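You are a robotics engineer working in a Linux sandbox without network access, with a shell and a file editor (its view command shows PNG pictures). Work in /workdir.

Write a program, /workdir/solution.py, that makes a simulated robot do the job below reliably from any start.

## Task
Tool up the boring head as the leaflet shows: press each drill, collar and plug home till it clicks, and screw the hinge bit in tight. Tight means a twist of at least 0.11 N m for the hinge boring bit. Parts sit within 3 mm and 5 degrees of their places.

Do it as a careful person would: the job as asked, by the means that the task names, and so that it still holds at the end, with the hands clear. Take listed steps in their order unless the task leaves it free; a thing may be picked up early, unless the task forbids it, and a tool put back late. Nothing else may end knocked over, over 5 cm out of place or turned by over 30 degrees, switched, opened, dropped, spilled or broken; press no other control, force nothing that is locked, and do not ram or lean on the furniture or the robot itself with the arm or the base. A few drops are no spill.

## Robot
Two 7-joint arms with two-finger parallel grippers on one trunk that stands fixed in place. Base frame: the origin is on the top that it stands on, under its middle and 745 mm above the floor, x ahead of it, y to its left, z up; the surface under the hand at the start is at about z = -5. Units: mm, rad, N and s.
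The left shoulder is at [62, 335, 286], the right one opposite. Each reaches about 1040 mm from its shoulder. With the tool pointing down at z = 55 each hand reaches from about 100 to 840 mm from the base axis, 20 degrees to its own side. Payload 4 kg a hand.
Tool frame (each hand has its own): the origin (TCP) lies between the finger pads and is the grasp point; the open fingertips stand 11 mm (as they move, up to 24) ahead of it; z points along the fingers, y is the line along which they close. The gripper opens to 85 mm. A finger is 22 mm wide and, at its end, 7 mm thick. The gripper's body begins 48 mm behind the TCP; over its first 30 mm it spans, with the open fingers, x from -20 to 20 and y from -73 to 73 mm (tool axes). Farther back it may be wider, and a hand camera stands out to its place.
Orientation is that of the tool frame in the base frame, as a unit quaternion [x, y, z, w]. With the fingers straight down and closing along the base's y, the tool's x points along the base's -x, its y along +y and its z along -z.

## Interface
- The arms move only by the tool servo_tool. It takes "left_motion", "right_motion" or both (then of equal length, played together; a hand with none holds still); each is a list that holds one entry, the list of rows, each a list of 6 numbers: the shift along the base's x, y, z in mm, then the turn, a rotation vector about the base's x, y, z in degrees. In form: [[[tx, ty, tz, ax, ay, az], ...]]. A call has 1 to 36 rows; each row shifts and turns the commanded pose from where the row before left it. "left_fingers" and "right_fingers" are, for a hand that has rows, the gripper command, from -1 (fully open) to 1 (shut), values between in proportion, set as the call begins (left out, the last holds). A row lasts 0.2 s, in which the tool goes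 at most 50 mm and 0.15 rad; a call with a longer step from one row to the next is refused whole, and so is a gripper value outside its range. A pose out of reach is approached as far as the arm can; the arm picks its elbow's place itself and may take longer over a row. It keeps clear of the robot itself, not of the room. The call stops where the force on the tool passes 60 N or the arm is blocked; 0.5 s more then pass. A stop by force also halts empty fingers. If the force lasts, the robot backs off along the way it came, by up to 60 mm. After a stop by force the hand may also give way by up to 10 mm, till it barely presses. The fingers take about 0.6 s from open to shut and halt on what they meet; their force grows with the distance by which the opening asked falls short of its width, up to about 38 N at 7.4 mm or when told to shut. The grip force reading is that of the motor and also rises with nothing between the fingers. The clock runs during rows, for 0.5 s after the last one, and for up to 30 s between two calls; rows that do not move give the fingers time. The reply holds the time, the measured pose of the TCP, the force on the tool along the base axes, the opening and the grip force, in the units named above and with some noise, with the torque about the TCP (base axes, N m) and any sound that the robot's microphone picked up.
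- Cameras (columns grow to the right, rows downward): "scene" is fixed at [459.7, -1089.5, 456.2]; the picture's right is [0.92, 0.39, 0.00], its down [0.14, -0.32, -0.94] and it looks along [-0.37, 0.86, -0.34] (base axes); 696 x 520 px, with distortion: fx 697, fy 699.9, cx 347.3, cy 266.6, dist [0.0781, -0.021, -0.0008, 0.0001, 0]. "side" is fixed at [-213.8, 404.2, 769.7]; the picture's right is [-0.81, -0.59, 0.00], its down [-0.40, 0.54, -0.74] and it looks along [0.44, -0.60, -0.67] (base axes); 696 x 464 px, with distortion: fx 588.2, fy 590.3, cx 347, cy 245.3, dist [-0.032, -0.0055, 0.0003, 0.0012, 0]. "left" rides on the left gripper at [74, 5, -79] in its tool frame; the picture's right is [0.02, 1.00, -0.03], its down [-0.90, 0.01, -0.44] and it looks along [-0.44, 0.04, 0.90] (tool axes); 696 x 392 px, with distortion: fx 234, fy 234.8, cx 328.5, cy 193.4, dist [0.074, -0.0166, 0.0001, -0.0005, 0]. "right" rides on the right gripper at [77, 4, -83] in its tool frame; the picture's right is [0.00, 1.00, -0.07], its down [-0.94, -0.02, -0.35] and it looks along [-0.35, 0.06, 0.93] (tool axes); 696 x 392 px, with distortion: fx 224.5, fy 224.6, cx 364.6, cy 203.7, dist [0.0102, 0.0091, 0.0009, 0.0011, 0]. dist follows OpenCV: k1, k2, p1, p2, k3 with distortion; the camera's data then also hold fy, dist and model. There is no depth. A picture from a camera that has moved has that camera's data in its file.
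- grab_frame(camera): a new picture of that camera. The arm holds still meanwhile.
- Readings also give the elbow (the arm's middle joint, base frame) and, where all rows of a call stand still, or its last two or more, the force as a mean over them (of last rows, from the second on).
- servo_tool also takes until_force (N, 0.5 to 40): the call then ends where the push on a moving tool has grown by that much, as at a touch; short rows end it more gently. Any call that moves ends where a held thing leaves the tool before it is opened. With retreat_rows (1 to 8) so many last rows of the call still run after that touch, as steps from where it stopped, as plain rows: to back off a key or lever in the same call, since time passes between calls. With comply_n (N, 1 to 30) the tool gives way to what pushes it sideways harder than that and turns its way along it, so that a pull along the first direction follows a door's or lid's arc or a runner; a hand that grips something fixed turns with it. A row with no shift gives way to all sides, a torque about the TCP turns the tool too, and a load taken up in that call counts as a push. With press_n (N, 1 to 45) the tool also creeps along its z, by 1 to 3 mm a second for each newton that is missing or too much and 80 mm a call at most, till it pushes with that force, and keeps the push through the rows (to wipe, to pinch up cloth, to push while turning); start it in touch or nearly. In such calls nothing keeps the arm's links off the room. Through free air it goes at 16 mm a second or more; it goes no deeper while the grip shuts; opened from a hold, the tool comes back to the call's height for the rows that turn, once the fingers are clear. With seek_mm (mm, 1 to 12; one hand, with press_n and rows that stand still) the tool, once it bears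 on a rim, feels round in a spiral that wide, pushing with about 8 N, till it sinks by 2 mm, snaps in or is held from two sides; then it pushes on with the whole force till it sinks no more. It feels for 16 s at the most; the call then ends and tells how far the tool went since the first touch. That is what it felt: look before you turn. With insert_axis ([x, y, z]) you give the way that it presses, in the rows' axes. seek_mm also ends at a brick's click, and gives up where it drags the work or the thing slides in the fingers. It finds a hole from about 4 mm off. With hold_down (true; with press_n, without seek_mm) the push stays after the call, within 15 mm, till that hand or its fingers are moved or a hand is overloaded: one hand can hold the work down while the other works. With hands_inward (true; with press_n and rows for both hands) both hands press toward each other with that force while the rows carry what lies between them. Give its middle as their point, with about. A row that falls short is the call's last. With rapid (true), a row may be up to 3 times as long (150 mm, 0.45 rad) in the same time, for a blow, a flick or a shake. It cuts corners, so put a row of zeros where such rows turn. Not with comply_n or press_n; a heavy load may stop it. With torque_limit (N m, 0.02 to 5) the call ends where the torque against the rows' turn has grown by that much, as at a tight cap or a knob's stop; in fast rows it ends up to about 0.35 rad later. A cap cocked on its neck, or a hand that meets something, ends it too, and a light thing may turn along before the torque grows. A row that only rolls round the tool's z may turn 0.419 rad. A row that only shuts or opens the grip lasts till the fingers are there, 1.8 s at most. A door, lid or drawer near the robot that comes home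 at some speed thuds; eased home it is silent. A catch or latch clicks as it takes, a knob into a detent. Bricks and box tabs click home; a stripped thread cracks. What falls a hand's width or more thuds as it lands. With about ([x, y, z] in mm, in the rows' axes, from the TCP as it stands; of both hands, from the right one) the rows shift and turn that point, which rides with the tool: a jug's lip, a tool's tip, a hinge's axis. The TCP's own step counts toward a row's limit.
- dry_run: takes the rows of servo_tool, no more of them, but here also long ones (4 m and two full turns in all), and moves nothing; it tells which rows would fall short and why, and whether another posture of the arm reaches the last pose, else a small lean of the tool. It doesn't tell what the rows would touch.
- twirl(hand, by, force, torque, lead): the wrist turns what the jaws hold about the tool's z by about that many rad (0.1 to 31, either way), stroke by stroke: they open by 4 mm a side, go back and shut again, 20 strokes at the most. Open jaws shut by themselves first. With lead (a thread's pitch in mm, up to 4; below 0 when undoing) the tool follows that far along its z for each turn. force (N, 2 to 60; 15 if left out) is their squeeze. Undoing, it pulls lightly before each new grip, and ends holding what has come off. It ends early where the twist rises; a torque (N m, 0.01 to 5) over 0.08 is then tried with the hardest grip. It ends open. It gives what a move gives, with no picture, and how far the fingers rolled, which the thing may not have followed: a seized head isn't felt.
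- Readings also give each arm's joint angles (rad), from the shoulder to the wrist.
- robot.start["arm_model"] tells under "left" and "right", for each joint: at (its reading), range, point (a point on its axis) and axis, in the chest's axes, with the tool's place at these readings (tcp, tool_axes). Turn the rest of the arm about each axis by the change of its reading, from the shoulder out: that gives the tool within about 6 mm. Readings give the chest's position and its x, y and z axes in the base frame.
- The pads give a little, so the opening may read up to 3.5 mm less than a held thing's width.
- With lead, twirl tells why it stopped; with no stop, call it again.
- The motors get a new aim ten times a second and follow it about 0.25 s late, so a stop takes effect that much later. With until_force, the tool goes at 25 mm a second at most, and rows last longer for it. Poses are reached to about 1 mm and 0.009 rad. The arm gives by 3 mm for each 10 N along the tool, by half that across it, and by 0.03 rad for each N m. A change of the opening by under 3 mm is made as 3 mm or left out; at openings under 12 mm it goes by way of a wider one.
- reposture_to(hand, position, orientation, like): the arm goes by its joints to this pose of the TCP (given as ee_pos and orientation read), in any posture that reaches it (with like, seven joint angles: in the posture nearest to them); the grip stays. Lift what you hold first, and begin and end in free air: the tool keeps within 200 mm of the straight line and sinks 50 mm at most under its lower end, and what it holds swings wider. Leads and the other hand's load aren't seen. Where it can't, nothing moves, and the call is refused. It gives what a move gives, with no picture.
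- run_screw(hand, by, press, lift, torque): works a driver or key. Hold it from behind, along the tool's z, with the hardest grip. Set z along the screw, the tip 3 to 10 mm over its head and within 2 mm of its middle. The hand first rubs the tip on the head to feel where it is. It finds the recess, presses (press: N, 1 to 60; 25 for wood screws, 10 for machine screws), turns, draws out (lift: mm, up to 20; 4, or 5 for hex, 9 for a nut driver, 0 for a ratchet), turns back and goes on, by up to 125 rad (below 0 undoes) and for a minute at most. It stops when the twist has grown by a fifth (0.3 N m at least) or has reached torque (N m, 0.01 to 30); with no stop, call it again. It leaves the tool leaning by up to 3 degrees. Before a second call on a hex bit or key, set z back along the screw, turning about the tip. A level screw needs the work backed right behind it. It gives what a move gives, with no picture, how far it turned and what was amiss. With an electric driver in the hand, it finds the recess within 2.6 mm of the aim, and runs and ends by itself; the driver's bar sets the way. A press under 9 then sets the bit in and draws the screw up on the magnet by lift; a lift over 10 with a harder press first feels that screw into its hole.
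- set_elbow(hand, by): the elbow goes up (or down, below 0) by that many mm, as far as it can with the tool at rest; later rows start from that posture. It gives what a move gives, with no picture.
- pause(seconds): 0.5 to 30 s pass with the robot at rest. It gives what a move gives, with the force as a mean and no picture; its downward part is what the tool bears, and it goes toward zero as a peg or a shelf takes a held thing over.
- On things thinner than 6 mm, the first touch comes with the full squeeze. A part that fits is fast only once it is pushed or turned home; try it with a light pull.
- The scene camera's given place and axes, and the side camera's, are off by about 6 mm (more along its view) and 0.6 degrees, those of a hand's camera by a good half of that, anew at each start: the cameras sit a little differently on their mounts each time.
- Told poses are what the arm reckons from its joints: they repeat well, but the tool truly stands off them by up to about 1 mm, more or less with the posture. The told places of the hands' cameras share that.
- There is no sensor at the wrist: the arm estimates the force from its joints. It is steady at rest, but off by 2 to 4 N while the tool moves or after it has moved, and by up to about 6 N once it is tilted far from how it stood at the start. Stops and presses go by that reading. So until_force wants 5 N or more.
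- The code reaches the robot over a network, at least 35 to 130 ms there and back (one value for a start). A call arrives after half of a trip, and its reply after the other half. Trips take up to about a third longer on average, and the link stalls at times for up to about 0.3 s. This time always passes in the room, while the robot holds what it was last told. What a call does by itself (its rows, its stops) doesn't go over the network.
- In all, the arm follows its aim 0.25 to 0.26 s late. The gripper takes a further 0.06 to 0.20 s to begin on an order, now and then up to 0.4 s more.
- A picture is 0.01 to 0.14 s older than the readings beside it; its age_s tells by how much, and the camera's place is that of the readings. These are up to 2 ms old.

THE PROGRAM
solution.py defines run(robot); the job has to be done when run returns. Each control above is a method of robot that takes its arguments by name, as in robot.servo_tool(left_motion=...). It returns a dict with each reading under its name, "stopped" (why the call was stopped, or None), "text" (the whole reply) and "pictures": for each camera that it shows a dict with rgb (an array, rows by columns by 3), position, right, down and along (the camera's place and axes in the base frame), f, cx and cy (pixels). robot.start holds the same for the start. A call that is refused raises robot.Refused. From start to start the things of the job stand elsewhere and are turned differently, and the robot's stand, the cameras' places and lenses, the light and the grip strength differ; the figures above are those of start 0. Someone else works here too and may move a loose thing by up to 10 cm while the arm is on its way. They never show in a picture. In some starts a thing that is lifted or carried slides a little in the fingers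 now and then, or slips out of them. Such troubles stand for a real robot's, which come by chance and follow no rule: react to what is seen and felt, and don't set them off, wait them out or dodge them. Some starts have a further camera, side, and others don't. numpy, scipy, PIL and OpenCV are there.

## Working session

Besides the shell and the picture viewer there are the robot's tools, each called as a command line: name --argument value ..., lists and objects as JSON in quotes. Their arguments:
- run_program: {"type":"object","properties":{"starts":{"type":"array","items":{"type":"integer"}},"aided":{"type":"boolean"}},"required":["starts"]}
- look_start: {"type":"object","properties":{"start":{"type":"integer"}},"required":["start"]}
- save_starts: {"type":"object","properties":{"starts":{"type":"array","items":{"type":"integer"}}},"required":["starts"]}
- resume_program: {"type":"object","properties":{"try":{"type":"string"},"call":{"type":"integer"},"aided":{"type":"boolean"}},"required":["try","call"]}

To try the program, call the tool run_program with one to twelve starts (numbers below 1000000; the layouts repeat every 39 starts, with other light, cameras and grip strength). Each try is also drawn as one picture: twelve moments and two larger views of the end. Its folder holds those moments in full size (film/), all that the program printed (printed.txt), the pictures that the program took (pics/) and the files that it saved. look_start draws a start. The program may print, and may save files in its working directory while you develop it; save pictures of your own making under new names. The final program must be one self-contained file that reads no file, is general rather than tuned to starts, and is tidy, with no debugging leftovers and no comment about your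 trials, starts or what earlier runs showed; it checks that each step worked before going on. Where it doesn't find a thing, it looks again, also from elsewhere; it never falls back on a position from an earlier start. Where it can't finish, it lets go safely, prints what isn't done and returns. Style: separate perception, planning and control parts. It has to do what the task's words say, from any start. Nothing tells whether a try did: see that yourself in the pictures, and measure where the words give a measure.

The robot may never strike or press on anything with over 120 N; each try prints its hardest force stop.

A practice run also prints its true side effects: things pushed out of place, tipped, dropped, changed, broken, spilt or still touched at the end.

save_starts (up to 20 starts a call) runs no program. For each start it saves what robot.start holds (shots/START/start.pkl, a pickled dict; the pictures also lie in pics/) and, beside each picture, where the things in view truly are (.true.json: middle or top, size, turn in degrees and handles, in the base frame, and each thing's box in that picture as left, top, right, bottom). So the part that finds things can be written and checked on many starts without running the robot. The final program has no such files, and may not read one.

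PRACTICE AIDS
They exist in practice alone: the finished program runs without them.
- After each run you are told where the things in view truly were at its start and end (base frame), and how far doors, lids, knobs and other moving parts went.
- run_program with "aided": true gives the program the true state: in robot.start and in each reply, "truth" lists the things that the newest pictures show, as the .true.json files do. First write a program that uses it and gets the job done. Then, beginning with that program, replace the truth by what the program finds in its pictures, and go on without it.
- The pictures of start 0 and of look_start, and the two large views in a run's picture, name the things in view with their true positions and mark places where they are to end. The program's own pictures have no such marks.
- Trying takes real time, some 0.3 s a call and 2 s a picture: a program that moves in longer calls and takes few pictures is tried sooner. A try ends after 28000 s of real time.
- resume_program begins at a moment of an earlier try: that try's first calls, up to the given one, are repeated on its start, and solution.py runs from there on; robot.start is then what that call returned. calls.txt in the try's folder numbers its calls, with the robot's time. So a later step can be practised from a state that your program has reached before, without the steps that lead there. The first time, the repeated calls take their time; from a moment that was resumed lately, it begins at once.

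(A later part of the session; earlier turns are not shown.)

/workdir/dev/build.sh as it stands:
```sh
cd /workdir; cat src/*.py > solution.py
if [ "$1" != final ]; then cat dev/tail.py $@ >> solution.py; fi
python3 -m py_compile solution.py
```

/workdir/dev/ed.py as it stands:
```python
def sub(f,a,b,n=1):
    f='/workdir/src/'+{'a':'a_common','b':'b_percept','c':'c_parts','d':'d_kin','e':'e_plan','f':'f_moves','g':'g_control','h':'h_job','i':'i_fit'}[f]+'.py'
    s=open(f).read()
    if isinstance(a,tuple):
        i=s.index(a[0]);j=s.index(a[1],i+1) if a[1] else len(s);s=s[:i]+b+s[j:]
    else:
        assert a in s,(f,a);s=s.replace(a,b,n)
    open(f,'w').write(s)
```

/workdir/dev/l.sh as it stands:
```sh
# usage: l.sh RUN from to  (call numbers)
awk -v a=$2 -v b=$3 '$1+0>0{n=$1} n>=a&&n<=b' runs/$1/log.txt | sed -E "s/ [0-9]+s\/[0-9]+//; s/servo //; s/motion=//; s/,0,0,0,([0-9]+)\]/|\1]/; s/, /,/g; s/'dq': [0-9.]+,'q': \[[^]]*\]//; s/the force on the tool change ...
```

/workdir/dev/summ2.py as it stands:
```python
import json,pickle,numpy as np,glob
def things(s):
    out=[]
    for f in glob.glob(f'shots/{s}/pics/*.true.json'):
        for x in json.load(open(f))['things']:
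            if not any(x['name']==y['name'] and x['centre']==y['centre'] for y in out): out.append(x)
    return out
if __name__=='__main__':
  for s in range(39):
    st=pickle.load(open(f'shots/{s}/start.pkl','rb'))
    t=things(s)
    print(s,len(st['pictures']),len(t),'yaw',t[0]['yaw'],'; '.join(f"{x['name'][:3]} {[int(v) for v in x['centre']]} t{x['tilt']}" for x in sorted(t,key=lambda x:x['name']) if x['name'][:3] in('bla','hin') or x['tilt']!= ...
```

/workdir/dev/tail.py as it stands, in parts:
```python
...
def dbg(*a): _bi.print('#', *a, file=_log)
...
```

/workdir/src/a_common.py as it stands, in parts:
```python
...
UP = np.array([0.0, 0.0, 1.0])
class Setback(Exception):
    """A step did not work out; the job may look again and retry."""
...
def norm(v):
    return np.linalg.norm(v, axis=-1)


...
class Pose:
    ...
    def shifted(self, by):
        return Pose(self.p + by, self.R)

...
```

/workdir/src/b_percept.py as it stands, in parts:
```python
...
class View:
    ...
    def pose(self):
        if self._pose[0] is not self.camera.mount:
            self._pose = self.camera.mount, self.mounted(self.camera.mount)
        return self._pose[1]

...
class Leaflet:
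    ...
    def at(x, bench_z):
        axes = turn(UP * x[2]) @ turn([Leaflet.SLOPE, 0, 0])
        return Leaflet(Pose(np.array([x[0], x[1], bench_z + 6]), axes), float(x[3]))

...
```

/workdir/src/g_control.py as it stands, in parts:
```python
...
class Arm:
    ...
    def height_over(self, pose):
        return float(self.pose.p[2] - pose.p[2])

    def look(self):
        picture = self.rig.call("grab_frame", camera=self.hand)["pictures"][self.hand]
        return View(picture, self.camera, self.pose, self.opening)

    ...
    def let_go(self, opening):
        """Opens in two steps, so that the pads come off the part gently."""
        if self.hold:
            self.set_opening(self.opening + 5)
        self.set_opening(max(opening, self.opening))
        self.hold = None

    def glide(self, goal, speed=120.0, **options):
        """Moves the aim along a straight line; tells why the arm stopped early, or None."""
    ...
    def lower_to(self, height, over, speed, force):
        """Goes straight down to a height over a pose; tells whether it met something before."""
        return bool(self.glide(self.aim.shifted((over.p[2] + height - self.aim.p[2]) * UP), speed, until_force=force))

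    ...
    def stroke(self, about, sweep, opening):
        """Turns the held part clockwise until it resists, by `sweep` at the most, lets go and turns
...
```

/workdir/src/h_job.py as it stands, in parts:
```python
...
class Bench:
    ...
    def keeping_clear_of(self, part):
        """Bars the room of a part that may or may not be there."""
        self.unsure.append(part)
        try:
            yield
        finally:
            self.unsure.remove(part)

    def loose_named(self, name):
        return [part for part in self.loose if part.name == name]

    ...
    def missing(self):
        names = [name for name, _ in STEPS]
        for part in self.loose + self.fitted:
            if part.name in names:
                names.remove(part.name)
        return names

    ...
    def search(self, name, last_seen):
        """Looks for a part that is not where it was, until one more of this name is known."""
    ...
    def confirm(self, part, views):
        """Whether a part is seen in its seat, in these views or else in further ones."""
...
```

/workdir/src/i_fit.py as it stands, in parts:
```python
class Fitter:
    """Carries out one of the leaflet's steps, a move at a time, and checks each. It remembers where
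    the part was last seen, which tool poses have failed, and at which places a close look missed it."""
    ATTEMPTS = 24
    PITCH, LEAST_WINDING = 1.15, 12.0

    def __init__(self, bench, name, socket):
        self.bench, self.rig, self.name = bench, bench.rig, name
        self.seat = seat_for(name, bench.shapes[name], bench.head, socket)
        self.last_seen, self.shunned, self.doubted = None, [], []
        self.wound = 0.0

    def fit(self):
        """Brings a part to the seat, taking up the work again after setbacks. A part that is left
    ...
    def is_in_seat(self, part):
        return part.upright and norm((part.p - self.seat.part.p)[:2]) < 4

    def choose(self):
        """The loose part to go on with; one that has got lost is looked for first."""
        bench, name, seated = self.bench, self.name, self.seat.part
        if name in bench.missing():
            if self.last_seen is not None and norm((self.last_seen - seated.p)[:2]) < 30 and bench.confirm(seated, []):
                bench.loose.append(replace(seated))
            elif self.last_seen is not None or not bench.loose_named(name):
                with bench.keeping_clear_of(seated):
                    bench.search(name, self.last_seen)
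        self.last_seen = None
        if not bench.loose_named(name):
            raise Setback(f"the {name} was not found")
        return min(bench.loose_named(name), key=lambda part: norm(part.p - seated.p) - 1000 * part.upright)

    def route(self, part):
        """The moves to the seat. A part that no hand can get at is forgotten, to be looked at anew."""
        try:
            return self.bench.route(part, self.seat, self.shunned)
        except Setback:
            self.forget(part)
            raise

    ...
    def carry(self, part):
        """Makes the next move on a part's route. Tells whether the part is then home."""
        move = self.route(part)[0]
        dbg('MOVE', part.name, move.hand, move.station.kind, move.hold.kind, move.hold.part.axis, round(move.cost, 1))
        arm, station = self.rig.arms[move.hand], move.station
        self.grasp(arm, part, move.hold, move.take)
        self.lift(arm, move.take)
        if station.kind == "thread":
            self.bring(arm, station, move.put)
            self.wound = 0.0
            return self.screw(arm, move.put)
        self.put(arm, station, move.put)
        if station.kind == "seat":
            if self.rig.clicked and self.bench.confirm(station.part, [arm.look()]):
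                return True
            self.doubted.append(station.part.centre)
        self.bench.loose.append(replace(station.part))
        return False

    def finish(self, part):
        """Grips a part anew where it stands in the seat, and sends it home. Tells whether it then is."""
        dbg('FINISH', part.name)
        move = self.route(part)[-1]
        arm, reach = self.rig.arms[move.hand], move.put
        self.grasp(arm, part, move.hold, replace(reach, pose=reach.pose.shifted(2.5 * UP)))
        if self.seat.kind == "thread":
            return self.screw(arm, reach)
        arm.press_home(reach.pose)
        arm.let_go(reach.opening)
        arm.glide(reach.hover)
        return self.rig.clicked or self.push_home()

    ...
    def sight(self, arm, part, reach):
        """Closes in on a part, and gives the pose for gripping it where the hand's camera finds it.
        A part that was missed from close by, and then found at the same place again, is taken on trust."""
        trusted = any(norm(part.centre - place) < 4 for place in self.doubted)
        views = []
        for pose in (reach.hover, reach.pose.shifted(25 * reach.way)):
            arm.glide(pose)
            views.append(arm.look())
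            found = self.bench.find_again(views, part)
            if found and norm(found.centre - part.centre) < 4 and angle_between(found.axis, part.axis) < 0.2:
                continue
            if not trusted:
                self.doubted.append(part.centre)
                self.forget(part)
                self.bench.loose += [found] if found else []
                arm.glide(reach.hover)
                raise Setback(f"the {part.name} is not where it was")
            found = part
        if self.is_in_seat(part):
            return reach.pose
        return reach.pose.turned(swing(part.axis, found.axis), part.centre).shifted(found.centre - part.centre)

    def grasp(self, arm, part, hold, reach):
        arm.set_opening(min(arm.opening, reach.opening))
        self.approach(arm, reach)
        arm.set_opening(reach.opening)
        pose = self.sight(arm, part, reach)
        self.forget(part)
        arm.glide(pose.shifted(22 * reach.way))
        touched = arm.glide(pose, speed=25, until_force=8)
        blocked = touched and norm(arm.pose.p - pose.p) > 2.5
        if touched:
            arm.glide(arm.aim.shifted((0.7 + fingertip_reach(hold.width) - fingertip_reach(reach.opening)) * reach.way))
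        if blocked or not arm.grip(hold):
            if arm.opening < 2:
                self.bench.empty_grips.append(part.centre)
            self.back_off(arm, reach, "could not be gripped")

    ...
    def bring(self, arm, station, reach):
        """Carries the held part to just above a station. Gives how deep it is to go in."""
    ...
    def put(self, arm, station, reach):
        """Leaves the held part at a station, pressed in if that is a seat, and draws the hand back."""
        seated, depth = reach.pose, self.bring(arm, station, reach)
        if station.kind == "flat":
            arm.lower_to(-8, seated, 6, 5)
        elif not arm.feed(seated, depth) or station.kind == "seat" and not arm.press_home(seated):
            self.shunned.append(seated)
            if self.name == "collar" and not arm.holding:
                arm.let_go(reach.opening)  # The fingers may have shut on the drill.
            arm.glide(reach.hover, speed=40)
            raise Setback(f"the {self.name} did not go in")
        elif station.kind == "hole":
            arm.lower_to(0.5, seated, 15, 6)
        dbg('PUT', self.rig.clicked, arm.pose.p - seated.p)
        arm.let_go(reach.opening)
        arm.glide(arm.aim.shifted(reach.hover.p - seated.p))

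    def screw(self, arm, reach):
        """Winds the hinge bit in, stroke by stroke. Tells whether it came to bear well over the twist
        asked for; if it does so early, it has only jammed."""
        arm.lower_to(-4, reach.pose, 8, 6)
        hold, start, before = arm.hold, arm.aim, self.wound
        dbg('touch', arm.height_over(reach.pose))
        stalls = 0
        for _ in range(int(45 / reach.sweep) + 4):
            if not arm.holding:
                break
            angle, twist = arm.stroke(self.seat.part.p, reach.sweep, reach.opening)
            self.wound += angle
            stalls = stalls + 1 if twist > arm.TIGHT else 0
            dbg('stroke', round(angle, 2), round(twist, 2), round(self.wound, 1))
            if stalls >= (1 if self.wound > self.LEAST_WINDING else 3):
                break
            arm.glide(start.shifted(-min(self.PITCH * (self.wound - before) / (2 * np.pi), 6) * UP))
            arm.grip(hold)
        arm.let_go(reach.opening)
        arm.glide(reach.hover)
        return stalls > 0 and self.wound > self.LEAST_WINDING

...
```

```bash
cd /workdir && awk '$1+0>0{n=$1} /# (MOVE|FINISH|found|touch|stroke)|^!!/&&n>790&&n<945{print n, $0}' runs/024_start1/log.txt | cut -c1-100; cat dev/plancases.py dev/drops.py dev/mkposes.py; sed -n 70,80p dev/lib.py
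```

```text
807 # MOVE hinge bit left hole square [-0.62  0.   -0.79] 6.3
827 # MOVE hinge bit right thread firm [-0.47  0.   -0.88] 12.4
852 !! left on purpose
855 # FINISH hinge bit
861 !! the hinge bit is not where it was
861 # MOVE hinge bit right thread firm [-0.47  0.   -0.88] 10.3
874 # touch 3.649362641015898
880 # stroke 2.09 -0.02 2.1
918 # found hinge bit 0.41 [ 100.75 -381.5     8.65] [-0.67 -0.68  0.31]
918 !! no way was found to bring the hinge bit to its seat
937 # found hinge bit 0.41 [ 100.55 -381.29    8.65] [-0.68 -0.67  0.31]
937 !! no way was found to bring the hinge bit to its seat
exec(open('/workdir/dev/drops.py').read().split("if __name__=='__main__':\n    for e")[0])
import signal
def hh(*a): raise Setback('timeout')
signal.signal(signal.SIGALRM,hh)
def case(k):
    tag,f,name,p,ax=k;b,D=restore(f);H=b.head
    b.fitted=[q for q in b.fitted if abs(H.frame.local(q.p)[1])<1 and H.frame.local(q.p)[2]>-1]
    b.loose=[q for q in b.loose if q.upright or 'drill' not in q.name]
    part=Part(name,b.shapes[name],p,ax);b.loose=[q for q in b.loose if norm(q.centre-part.centre)>10]+[part]
    seats=[seat_for(name,b.shapes[name],H,s) for n,s in STEPS if n==name]
    seat=next((s for s in seats if all(norm(s.part.p-q.p)>1 for q in b.fitted)),None)
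    return b,part,seat
if __name__=='__main__':
    K=sum([pickle.load(open(f'dev/poses{r}.pkl','rb')) for r in sys.argv[1].split(',')],[]);out=[]
    for k in K[int(sys.argv[2])::int(sys.argv[3])]:
        b,part,seat=case(k);t=time.time()
        if not seat: continue
        signal.alarm(60)
        try: out.append(show(b,b.route(part,seat)))
        except Setback as e: print(k[0],'FAIL',str(e)[:7],round(time.time()-t),flush=True)
        signal.alarm(0)
    print(len(out),' '.join(out))
exec(open('/workdir/dev/world.py').read().split("if __name__")[0])
class R1:
    def __init__(s,r): s.start=r
_sh={}
def restore(f):
    d=pickle.load(open(f,'rb'));b=Bench(Rig(R1(d['reading'])));b.head=H=Head.from_vector(d['head'])
    b.leaflet=Leaflet(Pose(*d['leaf'][:2]),d['leaf'][2]);b.trays=[Tray(Pose(*t),H.scale) for t in d['trays']];b.holes=d['holes']
    if H.scale not in _sh: _sh[H.scale]={k:Shape(x,H.scale) for k,x in SECTIONS.items()}
    b.shapes=_sh[H.scale]
    b.loose,b.fitted=[[Part(n,b.shapes[n],p,a) for n,p,a in d[k]] for k in('loose','fitted')]
    return b,d
def events(run):
    out=[]
    for d in sorted(glob.glob(f'runs/{run}_start*')):
        ms=[json.loads(l) for l in open(d+'/views.jsonl')];fs=sorted(glob.glob(d+'/drop_*.pkl'));ns=[int(f[-8:-4]) for f in fs]
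        log=open(d+'/log.txt').read().split('# DROP')[1:]
        for f,n,lg in zip(fs,ns,log):
            D=pickle.load(open(f,'rb'));known=[p for nm,p,a in D['loose']+D['fitted'] if nm==D['name']]
            lg1=re.split('# MOVE|STEP',lg)[0];n1=int(([n]+re.findall(r'^(\d+) ',lg1,re.M))[-1])
            idx=[i for i,m in enumerate(ms) if n<m['n']<=n1];T=[]
            for i in idx or [i for i,m in enumerate(ms) if n<m['n']][:3]:
                for t in ms[i]['truth'] or []:
                    if NAMES.get(t['name'],t['name'])==D['name'] and all(norm(np.array(t['centre'])-p)>24 for p in known): T.append(t)
            res=re.search(r'STEP (OK|FAILED.*)',lg);res=res[1] if res else '?'
            res='OTHER' if not idx else 'OK' if res=='OK' else 'NOROUTE' if 'no way' in res else 'NOTFOUND' if 'was found' in res else 'LOOP'
            out.append(dict(d=d,f=f,n=n,name=D['name'],idx=idx,t=T[-1] if T else None,t0=T[0] if T else None,res=res,lg=lg1,H=Head.from_vector(D['head']),at=D['at']))
    return out
if __name__=='__main__':
    for e in events(sys.argv[1]):
        t=e['t'];H=e['H'];c=re.findall(r'# found .*? ([0-9.]+) \[(.*?)\]',e['lg'])
        if e['res']=='OK' and len(sys.argv)<3: continue
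        s=f"{e['d'].split('start')[1]}:{e['n']} {e['name'].split()[-1]} {e['res']} "
        if t: l=H.frame.local(t['centre'])+[0,0,92*H.scale];s+=f"{l.astype(int).tolist()} tilt {t['tilt']} yaw {(t['yaw']-np.degrees(H.yaw)+180)%360-180:.0f} d{norm((e['at']-t['centre'])[:2]):.0f} mv{norm(np.subtract(t['centre'],e['t0']['centre'])):.0f} "+' '.join(f"{a}/{norm(np.array(b.split(),float)-t['centre']):.0f}" for a,b in c[-2:])
        print(s)
exec(open('/workdir/dev/cases.py').read().split("if __name__=='__main__':\n    K=")[0])
out=[]
for k in cases(sys.argv[1]):
    b,V,c=setup(k);sh=b.shapes[k['name']];tl=np.radians(k['t']['tilt'])
    P=patches_at(V[:6],c+8*UP,62,b.furniture()+b.part_solids(),6)
    if not P: continue
    f=fit_part(P,k['name'],sh,[[*c,*(heading(np.radians(a))*np.sin(tl)+UP*np.cos(tl))] for a in range(0,360,5)],LEVEL*np.array([.1,.1,0,1,1,0]) if 2<k['t']['tilt']<178 else 0.1*UPRIGHT)
    out.append((k['tag'],k['f'],k['name'],c-sh.middle*f.axis,f.axis))
pickle.dump(out,open(f'dev/poses{sys.argv[1]}.pkl','wb'));print(len(out))
    z=np.nan_to_num(20000*(1-d),neginf=-20)
    return cv2.applyColorMap(np.uint8(np.clip(np.sqrt(np.maximum(z-z0+3,0))*17,0,255)),cv2.COLORMAP_TURBO)[...,::-1].copy()
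```

```bash
cd /workdir && sh dev/l.sh 024_start1 846 884 150 | grep -v repos; cat dev/world.py
```

```text
848 r [0,0,-31.7|8] until_f=8 -> [190.1,-380.9,138.0] F [-3.7,0.5,0.4] o 32.0 {slid: ([0,1,0],0)}
849 r [0,0,-16.3|12] until_f=6 -> [190.0,-381.0,127.2] F [-1.6,-1.9,-7.4] o 32.0 {stopped: touch,slid: ([0,1,0],0)}
850 r [0,0,0|1] fingers=0.13 -> [190.1,-381.0,127.0] F [-2.3,1.5,0.2] o 37.6 {slid: ([0,1,0],0)}
851 r [0,0,0|1] fingers=-0.13 -> [190.1,-381.0,127.0] F [-2.0,1.5,0.6] o 48.4 {slid: ([0,1,0],0)}
852 r [0,0,42.6|3] -> [190.2,-380.9,169.4] F [-0.7,1.4,0.5] o 48.4 
!! left on purpose
854 r [0,0,0|1] -> [214.0,-429.9,185.4] F [-1.0,0.9,0.4] o 48.4 
855 LOOK right view 101
# in place hinge bit 0.41 True 1.7
# FINISH hinge bit
857 r [0,0,0|2] -> [190.3,-380.9,170.2] F [-1.7,0.8,0.0] o 48.4 
858 LOOK right view 102
# again hinge bit 0.58 [-3.95 -3.32  0.  ] 0.0
859 r [0,0,-20.5|2] -> [189.9,-380.3,148.8] F [-1.4,2.5,1.5] o 48.4 
860 LOOK right view 103
# again hinge bit 0.49 [-4.77 -3.86  0.  ] 0.0
861 r [0,0,20.5|2] -> [190.1,-380.4,169.8] F [-2.1,1.2,-0.3] o 48.4 
!! the hinge bit is not where it was
# MOVE hinge bit right thread firm [-0.47  0.   -0.88] 10.3
863 r [0,0,0|2] -> [187.9,-387.7,169.7] F [-1.6,1.7,0.9] o 48.4 
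864 LOOK right view 104
# again hinge bit 0.57 [-1.42  3.13  0.  ] 0.0
865 r [0,0,-23|2] -> [187.7,-386.8,147.0] F [-0.7,0.4,0.8] o 48.4 
866 LOOK right view 105
# again hinge bit 0.47 [-2.4  3.3  0. ] 0.0
867 r [-0.7,3.1,-3|2] -> [187.4,-384.1,143.7] F [-0.9,0.4,1.8] o 48.4 
868 r [0,0,-22|6] until_f=8 -> [187.3,-384.3,121.7] F [-0.7,0.6,2.0] o 48.4 
869 r [0,0,0|1] fingers=1.0 -> [187.4,-384.4,121.8] F [-0.9,0.5,2.6] o 31.2 
870 r [0,0,22|6] until_f=40 -> [187.9,-384.6,143.6] F [-1.0,1.1,0.5] o 31.2 {slid: ([1,1,-6],0)}
871 r [0.7,-3.1,26|3] -> [187.5,-387.5,170.1] F [-2.0,-0.2,-0.4] o 31.2 {slid: ([1,0,-7],0)}
873 r [0,0,-31.7|8] until_f=8 -> [190.1,-380.6,137.7] F [-1.1,0.2,0.7] o 31.2 {slid: ([1,0,-6],0)}
874 r [0,0,-20.3|14] until_f=6 -> [190.9,-380.9,125.4] F [-2.3,1.9,1.4] o 31.2 {stopped: touch,slid: ([1,0,-7],0)}
# touch 3.649362641015898
875 r [0,0,0,0,0,-58.6,20] about=[-4.62,-3.49,-0.0] torque_=0.35 -> [191.2,-386.1,125.2] F [-1.1,1.2,1.0] o 31.2 {slid: ([2,0,-7],0)}
876 r [0,0,0,0,0,-58.6,20] about=[-5.39,2.12,-0.0] torque_=0.35 -> [186.8,-390.4,125.2] F [-1.2,0.4,0.5] o 31.2 {slid: ([1,0,-7],0)}
877 r [0,0,0,0,0,-2.9,3] about=[-1,5.7,-0.0] -> [186.8,-390.5,125.2] F [-1.5,0.7,1.0] o 31.2 {slid: ([1,0,-7],0)}
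878 r [0,0,0|1] fingers=0.15 -> [186.6,-390.1,125.2] F [-0.6,0.1,0.9] o 36.8 {slid: ([-35,0,36],0)}
879 r [0,0,0|1] fingers=-0.13 -> [186.6,-390.1,125.1] F [-0.8,0.1,0.8] o 47.6 {slid: ([-35,0,36],0)}
880 r [0,0,0,0,0,120,16] about=[-0.71,5.75,-0.0] -> [190.4,-380.7,124.8] F [-2.5,0.4,-0.1] o 47.6 
# stroke 2.09 -0.02 2.1
881 r [0,0,-0.4,-0,-0,0,2] -> [190.4,-380.8,124.8] F [-2.5,0.4,0.0] o 47.6 
882 r [0,0,0|1] fingers=1.0 -> [190.4,-380.8,124.7] F [-2.7,0.2,0.0] o 0.0 
883 r [0,0,0|1] fingers=0.88 -> [190.4,-380.8,124.7] F [-2.4,0.1,0.1] o 6.0 {slid: ([28,-41,2],0)}
884 r [0,0,0|1] fingers=-0.13 -> [190.4,-380.8,124.6] F [-2.6,0.3,-0.1] o 48.4 {slid: ([28,-41,2],0)}
exec(open('/workdir/dev/lib.py').read())
from summ2 import things
class R0:
    def __init__(s,n): s.start=pickle.load(open(f'shots/{n}/start.pkl','rb'))
def world(n):
    t=things(n)
    if n==10: t.append(dict(name='hinge boring bit',centre=[136,-234,9],yaw=-69,tilt=72))
    D=np.array([x['centre'] for x in t if 'drill' in x['name']]);d0=[x for x in t if 'drill' in x['name']][0];an=np.radians(d0['yaw']);B=turn(UP*an);L=D@B;o=B@((L.max(0)+L.min(0))/2+[2,-5,0]);sc=d0['size'][2]/81
    H=Head.from_vector([o[0],o[1],d0['foot_top_z'][0]+84*sc,an,sc])
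    b=Bench(Rig(R0(n)));b.head=H
    for lf in [x for x in t if 'leaf' in x['name']]:
        a=np.radians(lf['yaw']);c=np.array(lf['centre'])-heading(a+np.pi/2)*lf['size'][1]/2
        b.leaflet=Leaflet.at([c[0],c[1],a,lf['size'][0]/400],H.bench_z)
    if not b.leaflet: b.leaflet=Leaflet.at([*H.frame.world([0,190,0])[:2],H.yaw,1.05],H.bench_z)
    b.shapes={k:Shape(x,sc) for k,x in SECTIONS.items()}
    b.trays=[Tray(Pose(H.frame.world([u,5,-66*sc]),H.frame.R),sc) for u in(-327,323)]
    b.holes=list(b.trays[0].places)+list(b.trays[1].places[:4])
    for x in t:
        if 'leaf' in x['name']: continue
        nm=NAMES.get(x['name'],x['name']);sh=b.shapes[nm];c=np.array(x['centre'],float);tl=np.radians(x['tilt'])
        hd=x['yaw']+180
        if nm=='hinge bit': hd={4:97,28:-118,24:10,21:120}.get(n,hd)
        ax=heading(np.radians(hd))*np.sin(tl)+UP*np.cos(tl)
        if 'drill' in nm: p=min(b.holes,key=lambda h:norm((h-c)[:2]))
        else:
            if x['tilt'] in(0,90,72): c[2]=surface_below(c[None],H.solids()[:1]+room_solids(H)[:1]+[k.solid for k in b.trays])[0][0,2]+(sh.height(sh.lying_slope,sh.middle) if x['tilt'] else sh.middle)
            p=c-sh.middle*ax
        b.loose.append(Part(nm,sh,p,ax))
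    for h,a in b.rig.arms.items(): b.rig.reading[h+'_joint angles']=b.parked(a)
    return b
def show(b,ms): return '>'.join(f"{m.hand[0]}{'S'*(m.hold.kind=='spare')}{'E%.1f'%m.hold.cost if m.hold.kind=='skew' else round(np.degrees(np.arctan2(m.hold.part.axis[0],-m.hold.part.axis[2]))) or ''}"+(f'({m.cost:.0f})' if m.cost>15 else '')+(f'~{np.degrees(m.put.sweep):.0f}' if m.put.sweep else '') for m in ms)
def upto(b,k):
    for name,socket in STEPS[:k+1]:
        seat=seat_for(name,b.shapes[name],b.head,socket);part=min((p for p in b.loose if p.name==name),key=lambda p:norm(p.p-seat.part.p))
        if (name,socket)==STEPS[k]: return part,seat
        b.loose.remove(part);b.fitted.append(seat.part)
def why(b,part,at,holds,hands=('left','right')):
    for hand in hands:
        arm=b.rig.arms[hand];sp=b.space(arm,without=part,ahead=True);out=[]
        for h in holds:
            ps=tool_poses(h,at,b.head.frame.R[:,0])
            if not ps: continue
            nm='E' if abs(h.part.axis[1])>.5 else round(np.degrees(np.arctan2(h.part.axis[0],-h.part.axis[2])))
            ps=[p for p in ps if sp.model.in_range(p)]
            if not ps: out.append(f'{nm}:range');continue
            P=np.array([p.p for p in ps]);R=np.array([p.R for p in ps]);G=hand_spheres(h.width+9)
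            r=np.array([sp.obstacles.clearance(P+3.5*UP,R,[g]) for g in G]);r0=sp.obstacles.clearance(P,R,hand_spheres(h.width));i=r.min(0).argmax();g=r[:,i].argmin()
            so=(sp.obstacles.distances(ps[i].world(G[g][:,:3])+3.5*UP)-G[g][:,3]).min(1).argmin()
            qs=[sp.model.postures(p) for p,x in zip(ps,r.min(0)) if x>1];qs=[q for q in qs if len(q)]
            out.append(f"{nm}:r{r0.max():.0f}/{r[g,i]:.0f}"+(f"(g{g}@{sp.obstacles.p[so].astype(int)})" if r[g,i]<3.5 else '')+(f"arm{max(sp.arm_room(q).max() for q in qs):.0f}" if qs else ''))
        print(hand,' '.join(out))
if __name__=='__main__':
  for n in map(int,sys.argv[1:]):
    b=world(n);out=[];t0=time.time()
    for name,socket in STEPS:
        seat=seat_for(name,b.shapes[name],b.head,socket);part=min((p for p in b.loose if p.name==name),key=lambda p:norm(p.p-seat.part.p));t1=time.time()
        import signal
        def hh(*a): raise Setback('t')
        signal.signal(signal.SIGALRM,hh);signal.alarm(40)
        try:
            if 'drill' in name and os.environ.get('LATE'): raise KeyError
            ms=b.route(part,seat);out.append(show(b,ms))
            for h,a in b.rig.arms.items(): b.rig.reading[h+'_joint angles']=ms[-1].put.posture if h==ms[-1].hand else b.parked(a)
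        except Setback: out.append('FAIL')
        except KeyError: out.append('')
        signal.alarm(0)
        if time.time()-t1>8: out[-1]+=f'[{time.time()-t1:.0f}s]'
        b.loose.remove(part);b.fitted.append(seat.part)
    print(n,f'{time.time()-t0:.0f}s',' '.join(out[:7]),'|',' '.join(out[7:9]),'|',' '.join(out[9:11]),'|',out[11],flush=True)
```

```bash
cd /workdir && grep -h 'TEXT' runs/0{17,21,22,23,24}_*/log.txt | sed -E 's/.*stopped \((left|right) hand\): //; s/; the commanded.*//' | cut -c1-200 | sort | uniq -c | sort -rn | head -5; for d in runs/0{17,21,22,23,24}_*; do t=$(grep '# touch' $d/log.txt | awk '{printf "%.1f/", $3}'); [ -n "$t" ] && echo -n "$t$(grep '# head' $d/log.txt | sed 's/\].*//' | awk '{print $NF}')/$(grep '# stroke' $d/log.txt | tail -1 | awk '{print $NF}') "; done
```

```text
      1    TEXT right joints allow a turn about the tool's z of: [6.283, -3.316] | the right tool went since the first touch: [0.4, -0.5, -0.9] | heard: snap | stopped in row 3 (right hand): it sank and bears
      1    TEXT right joints allow a turn about the tool's z of: [6.283, -3.142] | the right tool went since the first touch: [0.3, -0.3, 0.1] | stopped in row 3 (right hand): it sank and bears again, or is h
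      1    TEXT right joints allow a turn about the tool's z of: [6.283, -2.967] | the right tool went since the first touch: [0.9, -0.1, 0.1] | stopped in row 3 (right hand): it sank and bears again, or is h
      1    TEXT right joints allow a turn about the tool's z of: [6.283, -2.967] | the right tool went since the first touch: [-0.5, 0.0, -9.0] | heard: snap | stopped in row 3 (right hand): it sank and bears
      1    TEXT right joints allow a turn about the tool's z of: [6.283, -2.618] | the right tool went since the first touch: [1.0, -0.2, 0.2] | stopped in row 3 (right hand): it sank and bears again, or is h
4.5/0.97/18.5 5.4/0.99/18.8 6.2/0.97/25.1 5.8/0.97/23.7 4.7/0.93/18.2 7.3/0.99/26.6 5.6/1./19.2 5.8/0.96/19.0 5.4/0.93/18.9 5.5/0.93/21.5 5.1/0.95/18.4 7.1/1./24.4 5.4/0.97/20.4 5.7/0.93/21.1 6.4/0.93/26.8 5.8/0.97/19.7 6.1/0.96/19.8 0.4/0.99/25.0 0.3/0.98/26.7 -0.3/0.99/25.7 -0.1/0.95/22.7 0.1/0.95/18.3 3.6/0.92/2.1 2.6/0.93/21.3 2.7/0.97/22.8 2.4/0.95/22.2 
```

```bash
cd /workdir && grep -h 'TEXT' runs/0*/log.txt | grep 'first touch' | sed -E 's/.*stopped in row [0-9]+ \((left|right) hand\): //; s/; the commanded.*//' | cut -c1-220 | sort | uniq -c | sort -rn | head -5; grep -h '# in hand' runs/0{17,21,22,23,24}_*/log.txt | cut -c11-80
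```

```text
     58 it sank and bears again, or is held from two sides
      1    TEXT right joints allow a turn about the tool's z of: [0.873, -2.618] | the right tool went since the first touch: [-0.9, -0.6, -0.1]
      1    TEXT right joints allow a turn about the tool's z of: [0.524, -6.283] | the right tool went since the first touch: [-2.2, 1.2, -3.8]
thick black drill 0.42 [-0.48 -0.02 -0.14 -0.06]
thin black drill 0.38 [ 0.03 -0.02  0.37  0.19]
thin orange drill 0.4 [-0.48  0.02 -0.01  0.72]
thin black drill 0.38 [ 0.11  0.    0.42 -0.02]
thin orange drill 0.39 [ 0.52  0.31  0.44 -0.19]
thin black drill 0.37 [ 0.31  0.01  0.1  -0.01]
thick orange drill 0.43 [-0.35  0.02  0.04 -0.01]
plug 0.52 [0.47 3.61 0.46 1.63]
plug 0.58 [-0.16  0.03  0.26  0.26]
plug 0.43 [ 0.12  4.3   0.24 -1.49]
plug 0.52 [-0.34  0.    0.2   0.04]
plug 0.47 [-0.69  5.44  0.1  -1.7 ]
collar 0.56 [-0.63 -2.14 -0.02 -1.07]
collar 0.51 [-0.86  0.02  0.14 -1.13]
hinge bit 0.3 [-1.76 -0.01  0.04 -1.99]
hinge bit 0.47 [-0.38  8.13 -0.35  0.46]
thick black drill 0.37 [-0.3  -0.2  -0.12 -0.07]
thin black drill 0.37 [0.3  0.32 0.08 0.01]
thin orange drill 0.39 [0.59 0.01 0.12 0.21]
thin black drill 0.37 [-0.05 -0.01  0.37  0.17]
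thin orange drill 0.4 [0.63 0.08 0.33 0.16]
thin black drill 0.37 [-0.   -0.   -0.03  0.27]
thick orange drill 0.38 [-1.28 -0.05  0.46  0.08]
plug 0.44 [-0.88  5.24  0.75  2.01]
plug 0.51 [-0.19 -0.03  0.19  1.1 ]
plug 0.64 [-0.34  0.04  0.2   0.29]
plug 0.43 [ 0.61  0.82  0.47 -3.  ]
plug 0.61 [-0.16  4.06 -0.11 -1.49]
plug 0.6 [-0.13  0.34  0.64 -0.1 ]
plug 0.38 [ 0.39  4.4   0.1  -2.41]
thick black drill 0.45 [-0.05  0.04  0.41 -0.07]
thin black drill 0.39 [ 0.37  0.01  0.59 -0.04]
thin orange drill 0.4 [0.83 0.02 0.55 0.68]
thin black drill 0.3 [-0.31 -0.    0.76 -0.08]
thin orange drill 0.3 [ 1.09  0.04  1.14 -0.  ]
thin black drill 0.27 [-0.14  0.    0.35 -1.  ]
thick orange drill 0.34 [-0.15 -0.04 -0.    0.36]
plug 0.48 [-1.14  1.08  0.24  0.02]
plug 0.35 [ 1.57  2.99  0.58 -2.69]
plug 0.54 [ 0.07  0.   -0.02  0.25]
plug 0.35 [ 1.15  2.59 -0.16 -2.99]
collar 0.46 [-0.6   0.07  0.09 -0.35]
thick black drill 0.35 [-0.06 -0.04  0.3   0.09]
thin black drill 0.35 [-0.55  0.02  0.38  0.18]
thin orange drill 0.36 [-0.41  0.01  0.08  0.09]
thin black drill 0.37 [-0.57  0.11  0.15 -0.12]
thin orange drill 0.39 [-0.64  0.    0.73  0.01]
thin black drill 0.4 [ 0.07 -0.05  0.62  0.17]
thick orange drill 0.4 [-0.6  -0.02  0.3  -0.05]
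plug 0.47 [-0.93  4.42  0.04  0.63]
plug 0.63 [0.68 1.57 0.47 0.91]
plug 0.34 [ 1.21  1.68  0.33 -3.02]
plug 0.41 [0.2  3.41 0.26 1.52]
plug 0.45 [-0.29  1.17 -0.04  1.39]
plug 0.39 [ 0.16  6.43  0.1  -1.34]
collar 0.53 [-0.9  -0.28  0.26 -0.56]
collar 0.5 [-0.6  -2.18  0.43 -0.98]
hinge bit 0.43 [-2.82  0.04  0.88 -0.36]
hinge bit 0.44 [-0.25  0.5   0.09 -0.08]
thick black drill 0.41 [-0.11 -0.    0.11 -0.27]
thin black drill 0.45 [-0.15  0.1   0.17  0.17]
thin orange drill 0.46 [-0.23  0.    0.1   0.1 ]
thin black drill 0.45 [ 0.05 -0.19 -0.46 -0.26]
thin orange drill 0.45 [-0.36  0.01 -0.06  0.62]
thin black drill 0.47 [-0.21  0.02 -0.16  0.  ]
thick orange drill 0.47 [-0.03  0.01 -0.06 -0.31]
plug 0.55 [0.85 1.42 0.62 2.15]
plug 0.64 [ 0.04  0.04 -0.3   0.53]
plug 0.43 [ 1.04  1.97  0.51 -2.97]
plug 0.52 [-1.53  0.02  0.37  2.68]
plug 0.54 [ 0.69  4.5  -0.14 -1.91]
collar 0.61 [-0.38 -2.42 -0.15 -0.72]
collar 0.56 [ 0.03 -2.25  0.04 -0.91]
hinge bit 0.53 [ 0.03 -0.64  0.18 -0.  ]
hinge bit 0.5 [-1.32 -0.02  0.07 -0.61]
hinge bit 0.48 [-0.34  0.08  0.15 -0.01]
thick black drill 0.28 [-0.38 -1.4   0.03  0.  ]
thin black drill 0.28 [-0.07 -1.38  0.42  0.07]
thin orange drill 0.37 [-0.44 -0.49 -0.13  1.11]
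thin black drill 0.27 [-6.03  0.   -0.36  1.31]
thin orange drill 0.36 [-0.66 -0.01 -0.09  0.84]
thin black drill 0.4 [-0.18 -0.54  0.29  0.48]
thick orange drill 0.34 [-0.51 -0.01 -0.58 -0.2 ]
plug 0.5 [-0.34  3.19 -0.51 -0.  ]
plug 0.59 [-0.05  0.07  0.26 -0.14]
plug 0.48 [ 0.23  5.28 -0.32 -1.55]
plug 0.6 [-0.3   7.11 -0.38  1.17]
plug 0.59 [-0.66 -0.06 -0.09 -0.18]
plug 0.52 [ 0.16  5.1  -0.26 -1.41]
collar 0.49 [-0.06 -3.53  0.15 -0.06]
collar 0.53 [-0.73 -3.97  0.26 -0.12]
collar 0.26 [-0.45 -1.4  -0.    1.34]
hinge bit 0.52 [ 1.34 -2.36 -0.28 -2.84]
hinge bit 0.5 [-0.25  3.54  0.05  0.71]
thick black drill 0.29 [ 0.11 -1.51 -0.02  0.29]
thin black drill 0.4 [ 0.15 -0.    0.2   0.33]
thin orange drill 0.43 [ 0.05 -0.    0.2   0.01]
thin black drill 0.38 [0.25 0.04 0.61 0.01]
thin orange drill 0.37 [-0.42 -0.08  0.46  0.09]
thin black drill 0.38 [-0.23 -0.01  0.25  0.03]
thick orange drill 0.4 [ 0.23 -1.92 -0.   -0.04]
plug 0.53 [ 0.19  5.02 -0.12  1.22]
plug 0.52 [-0.8   0.36  0.    0.96]
plug 0.45 [-0.08  4.42  0.27 -2.02]
plug 0.59 [-0.53  2.79  0.55 -0.01]
plug 0.5 [-0.39  0.98  0.17  0.09]
plug 0.42 [-0.06  6.95  1.1  -1.74]
collar 0.48 [-0.35 -2.06  0.25 -0.84]
collar 0.54 [-0.32 -0.39 -0.03 -0.83]
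hinge bit 0.5 [ 0.41  0.56 -0.26  0.19]
hinge bit 0.48 [-0.26  0.44 -0.2   0.25]
thick black drill 0.32 [-0.4  -0.37  0.28 -0.01]
thin black drill 0.4 [-0.17  0.    0.72  0.35]
thin orange drill 0.39 [-0.08 -0.01  0.37 -0.03]
thin black drill 0.37 [-6.56  0.02  0.88  1.26]
thin orange drill 0.38 [0.84 0.72 0.99 0.03]
thin black drill 0.33 [-0.64  0.01  0.2   0.26]
thick orange drill 0.25 [-1.15  0.05 -0.53  0.07]
plug 0.49 [ 0.03  0.23 -0.    0.44]
plug 0.4 [-0.45  3.17 -0.   -1.31]
plug 0.63 [-0.15  1.33 -0.11 -0.02]
plug 0.48 [0.29 0.   0.06 0.31]
plug 0.5 [-0.97  4.95  0.02 -1.48]
collar 0.53 [ 0.17 -1.43  0.01 -0.19]
collar 0.46 [-0.37 -0.01  0.35  0.  ]
hinge bit 0.57 [ 0.18  0.6   0.   -0.24]
hinge bit 0.34 [ 0.71 -4.26  0.   -3.62]
hinge bit 0.46 [-0.08  1.08  0.    0.01]
thick black drill 0.41 [-0.37 -0.7  -0.29 -0.06]
thin black drill 0.4 [-0.11  0.02 -0.23  0.89]
thin orange drill 0.46 [-0.82  0.06 -0.13  1.01]
thin black drill 0.39 [ 0.22  0.04 -0.39  0.  ]
thin orange drill 0.44 [-0.65  0.05 -0.15  0.8 ]
thin black drill 0.42 [-0.08 -0.08  0.85 -0.01]
thick orange drill 0.44 [ 0.69  0.   -0.28  0.02]
plug 0.55 [ 0.67  5.59 -0.54  1.71]
plug 0.6 [-0.04  0.02  0.07  0.46]
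plug 0.54 [-0.41  0.09 -0.36  0.03]
plug 0.62 [ 0.21 -0.   -0.16  0.09]
plug 0.54 [-0.42  3.79 -0.09  1.68]
plug 0.51 [ 0.32  1.84 -0.2  -2.15]
plug 0.49 [-0.72  2.69 -0.23  0.51]
plug 0.56 [0.09 6.59 0.57 1.45]
plug 0.53 [-0.64  0.05  0.05  0.23]
plug 0.61 [-0.43  0.7   0.23  2.71]
plug 0.52 [0.07 0.07 0.09 0.27]
plug 0.47 [ 0.24  2.46  0.32 -2.24]
collar 0.6 [-0.6  -1.76 -0.22 -1.25]
thin orange drill 0.25 0.55 [26.49  0.02 -0.   -9.23]
thin black drill 0.23 0.52 [21.8  -0.1   0.39  0.14]
thin black drill 0.14 0.43 [23.29 -1.48  0.43 -0.19]
thin black drill 0.14 0.5 [24.14  0.03  0.14 -9.11]
thick orange drill 0.13 0.31 [ 9.17 -0.04  0.53 -1.84]
thick orange drill 0.14 0.54 [26.36 -0.01  0.01 -8.7 ]
```

```bash
cd /workdir && PYTHONPATH=dev python3 - <<'EOF'
from ed import sub
sub('i', "    PITCH, LEAST_WINDING = 1.15, 12.0\n", "    THREAD_START, THREAD_LEAD, LEAST_WINDING = 5.7, 1.15 / (2 * np.pi), 12.0\n")
sub('i', ('    def choose(self):', '    def route('), '''    def standing(self):
        """The part as it would stand in the seat after what has been done to it so far."""
        if self.seat.kind == "thread":
            height = max(self.THREAD_START - self.THREAD_LEAD * self.wound, 0)
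        else:
            height = 0.0 if self.rig.clicked else 2.0
        return replace(self.seat.part, p=self.seat.part.at(height))

    def choose(self):
        """The loose part to go on with; one that has got lost is looked for first."""
        bench, name, standing = self.bench, self.name, self.standing()
        if name in bench.missing():
            if self.last_seen is not None and norm((self.last_seen - standing.p)[:2]) < 30 and bench.confirm(standing, []):
                bench.loose.append(standing)
            elif self.last_seen is not None or not bench.loose_named(name):
                with bench.keeping_clear_of(standing):
                    bench.search(name, self.last_seen)
        self.last_seen = None
        if not bench.loose_named(name):
            raise Setback(f"the {name} was not found")
        part = min(bench.loose_named(name), key=lambda part: norm(part.p - standing.p) - 1000 * part.upright)
        if self.is_in_seat(part):
            part.p, part.axis = standing.p, UP
        return part

''')
sub('i', '''            self.bring(arm, station, move.put)
            self.wound = 0.0
            return self.screw(arm, move.put)
        self.put(arm, station, move.put)
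        if station.kind == "seat":
            if self.rig.clicked and self.bench.confirm(station.part, [arm.look()]):
                return True
            self.doubted.append(station.part.centre)
''', '''            self.start_thread(arm, move.put)
            return self.screw(arm, move.put)
        self.put(arm, station, move.put)
        if station.kind == "seat" and self.rig.clicked and self.bench.confirm(station.part, [arm.look()]):
            return True
''')
sub('i', '''reach.pose.shifted(2.5 * UP)))
        if self.seat.kind == "thread":
''', '''reach.pose.shifted(part.p - self.seat.part.p)))
        if self.seat.kind == "thread":
            arm.lower_to(-3, reach.pose, 8, 6)
''')
sub('i', '''        if self.is_in_seat(part):
            return reach.pose
        return reach.pose.turned''', '''        return reach.pose.turned''')
sub('i', "        pose = self.sight(arm, part, reach)\n", "        pose = reach.pose if self.is_in_seat(part) else self.sight(arm, part, reach)\n")
sub('i', ('''            self.shunned.append(seated)
''', '''        elif station.kind == "hole":'''), '''            self.withdraw(arm, reach)
''')
sub('i', ('    def screw(self', '        stalls = 0'), '''    def withdraw(self, arm, reach):
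        """Lifts a part that did not go in. If a collar is gone, the fingers may have the drill instead."""
        self.shunned.append(reach.pose)
        if self.name == "collar" and not arm.holding:
            arm.let_go(reach.opening)
        arm.glide(reach.hover, speed=40)
        raise Setback(f"the {self.name} did not go in")

    def start_thread(self, arm, reach):
        """Sets the held hinge bit onto the start of the thread."""
        self.bring(arm, self.seat, reach)
        arm.lower_to(0, reach.pose, 8, 6)
        self.wound = 0.0
        dbg('touch', arm.height_over(reach.pose))
        if not arm.holding or abs(arm.height_over(reach.pose) - self.THREAD_START) > 2.3 + len(self.shunned) / 2:
            self.withdraw(arm, reach)

    def screw(self, arm, reach):
        """Winds the hinge bit in, stroke by stroke. Tells whether it came to bear well over the twist
        asked for; if it does so early, it has only jammed."""
        hold, start, before = arm.hold, arm.aim, self.wound
''')
sub('i', "min(self.PITCH * (self.wound - before) / (2 * np.pi), 6)", "min(self.THREAD_LEAD * (self.wound - before), self.THREAD_START)")
EOF
sh dev/build.sh dev/x_drop.py
```

```text
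(no output)
```

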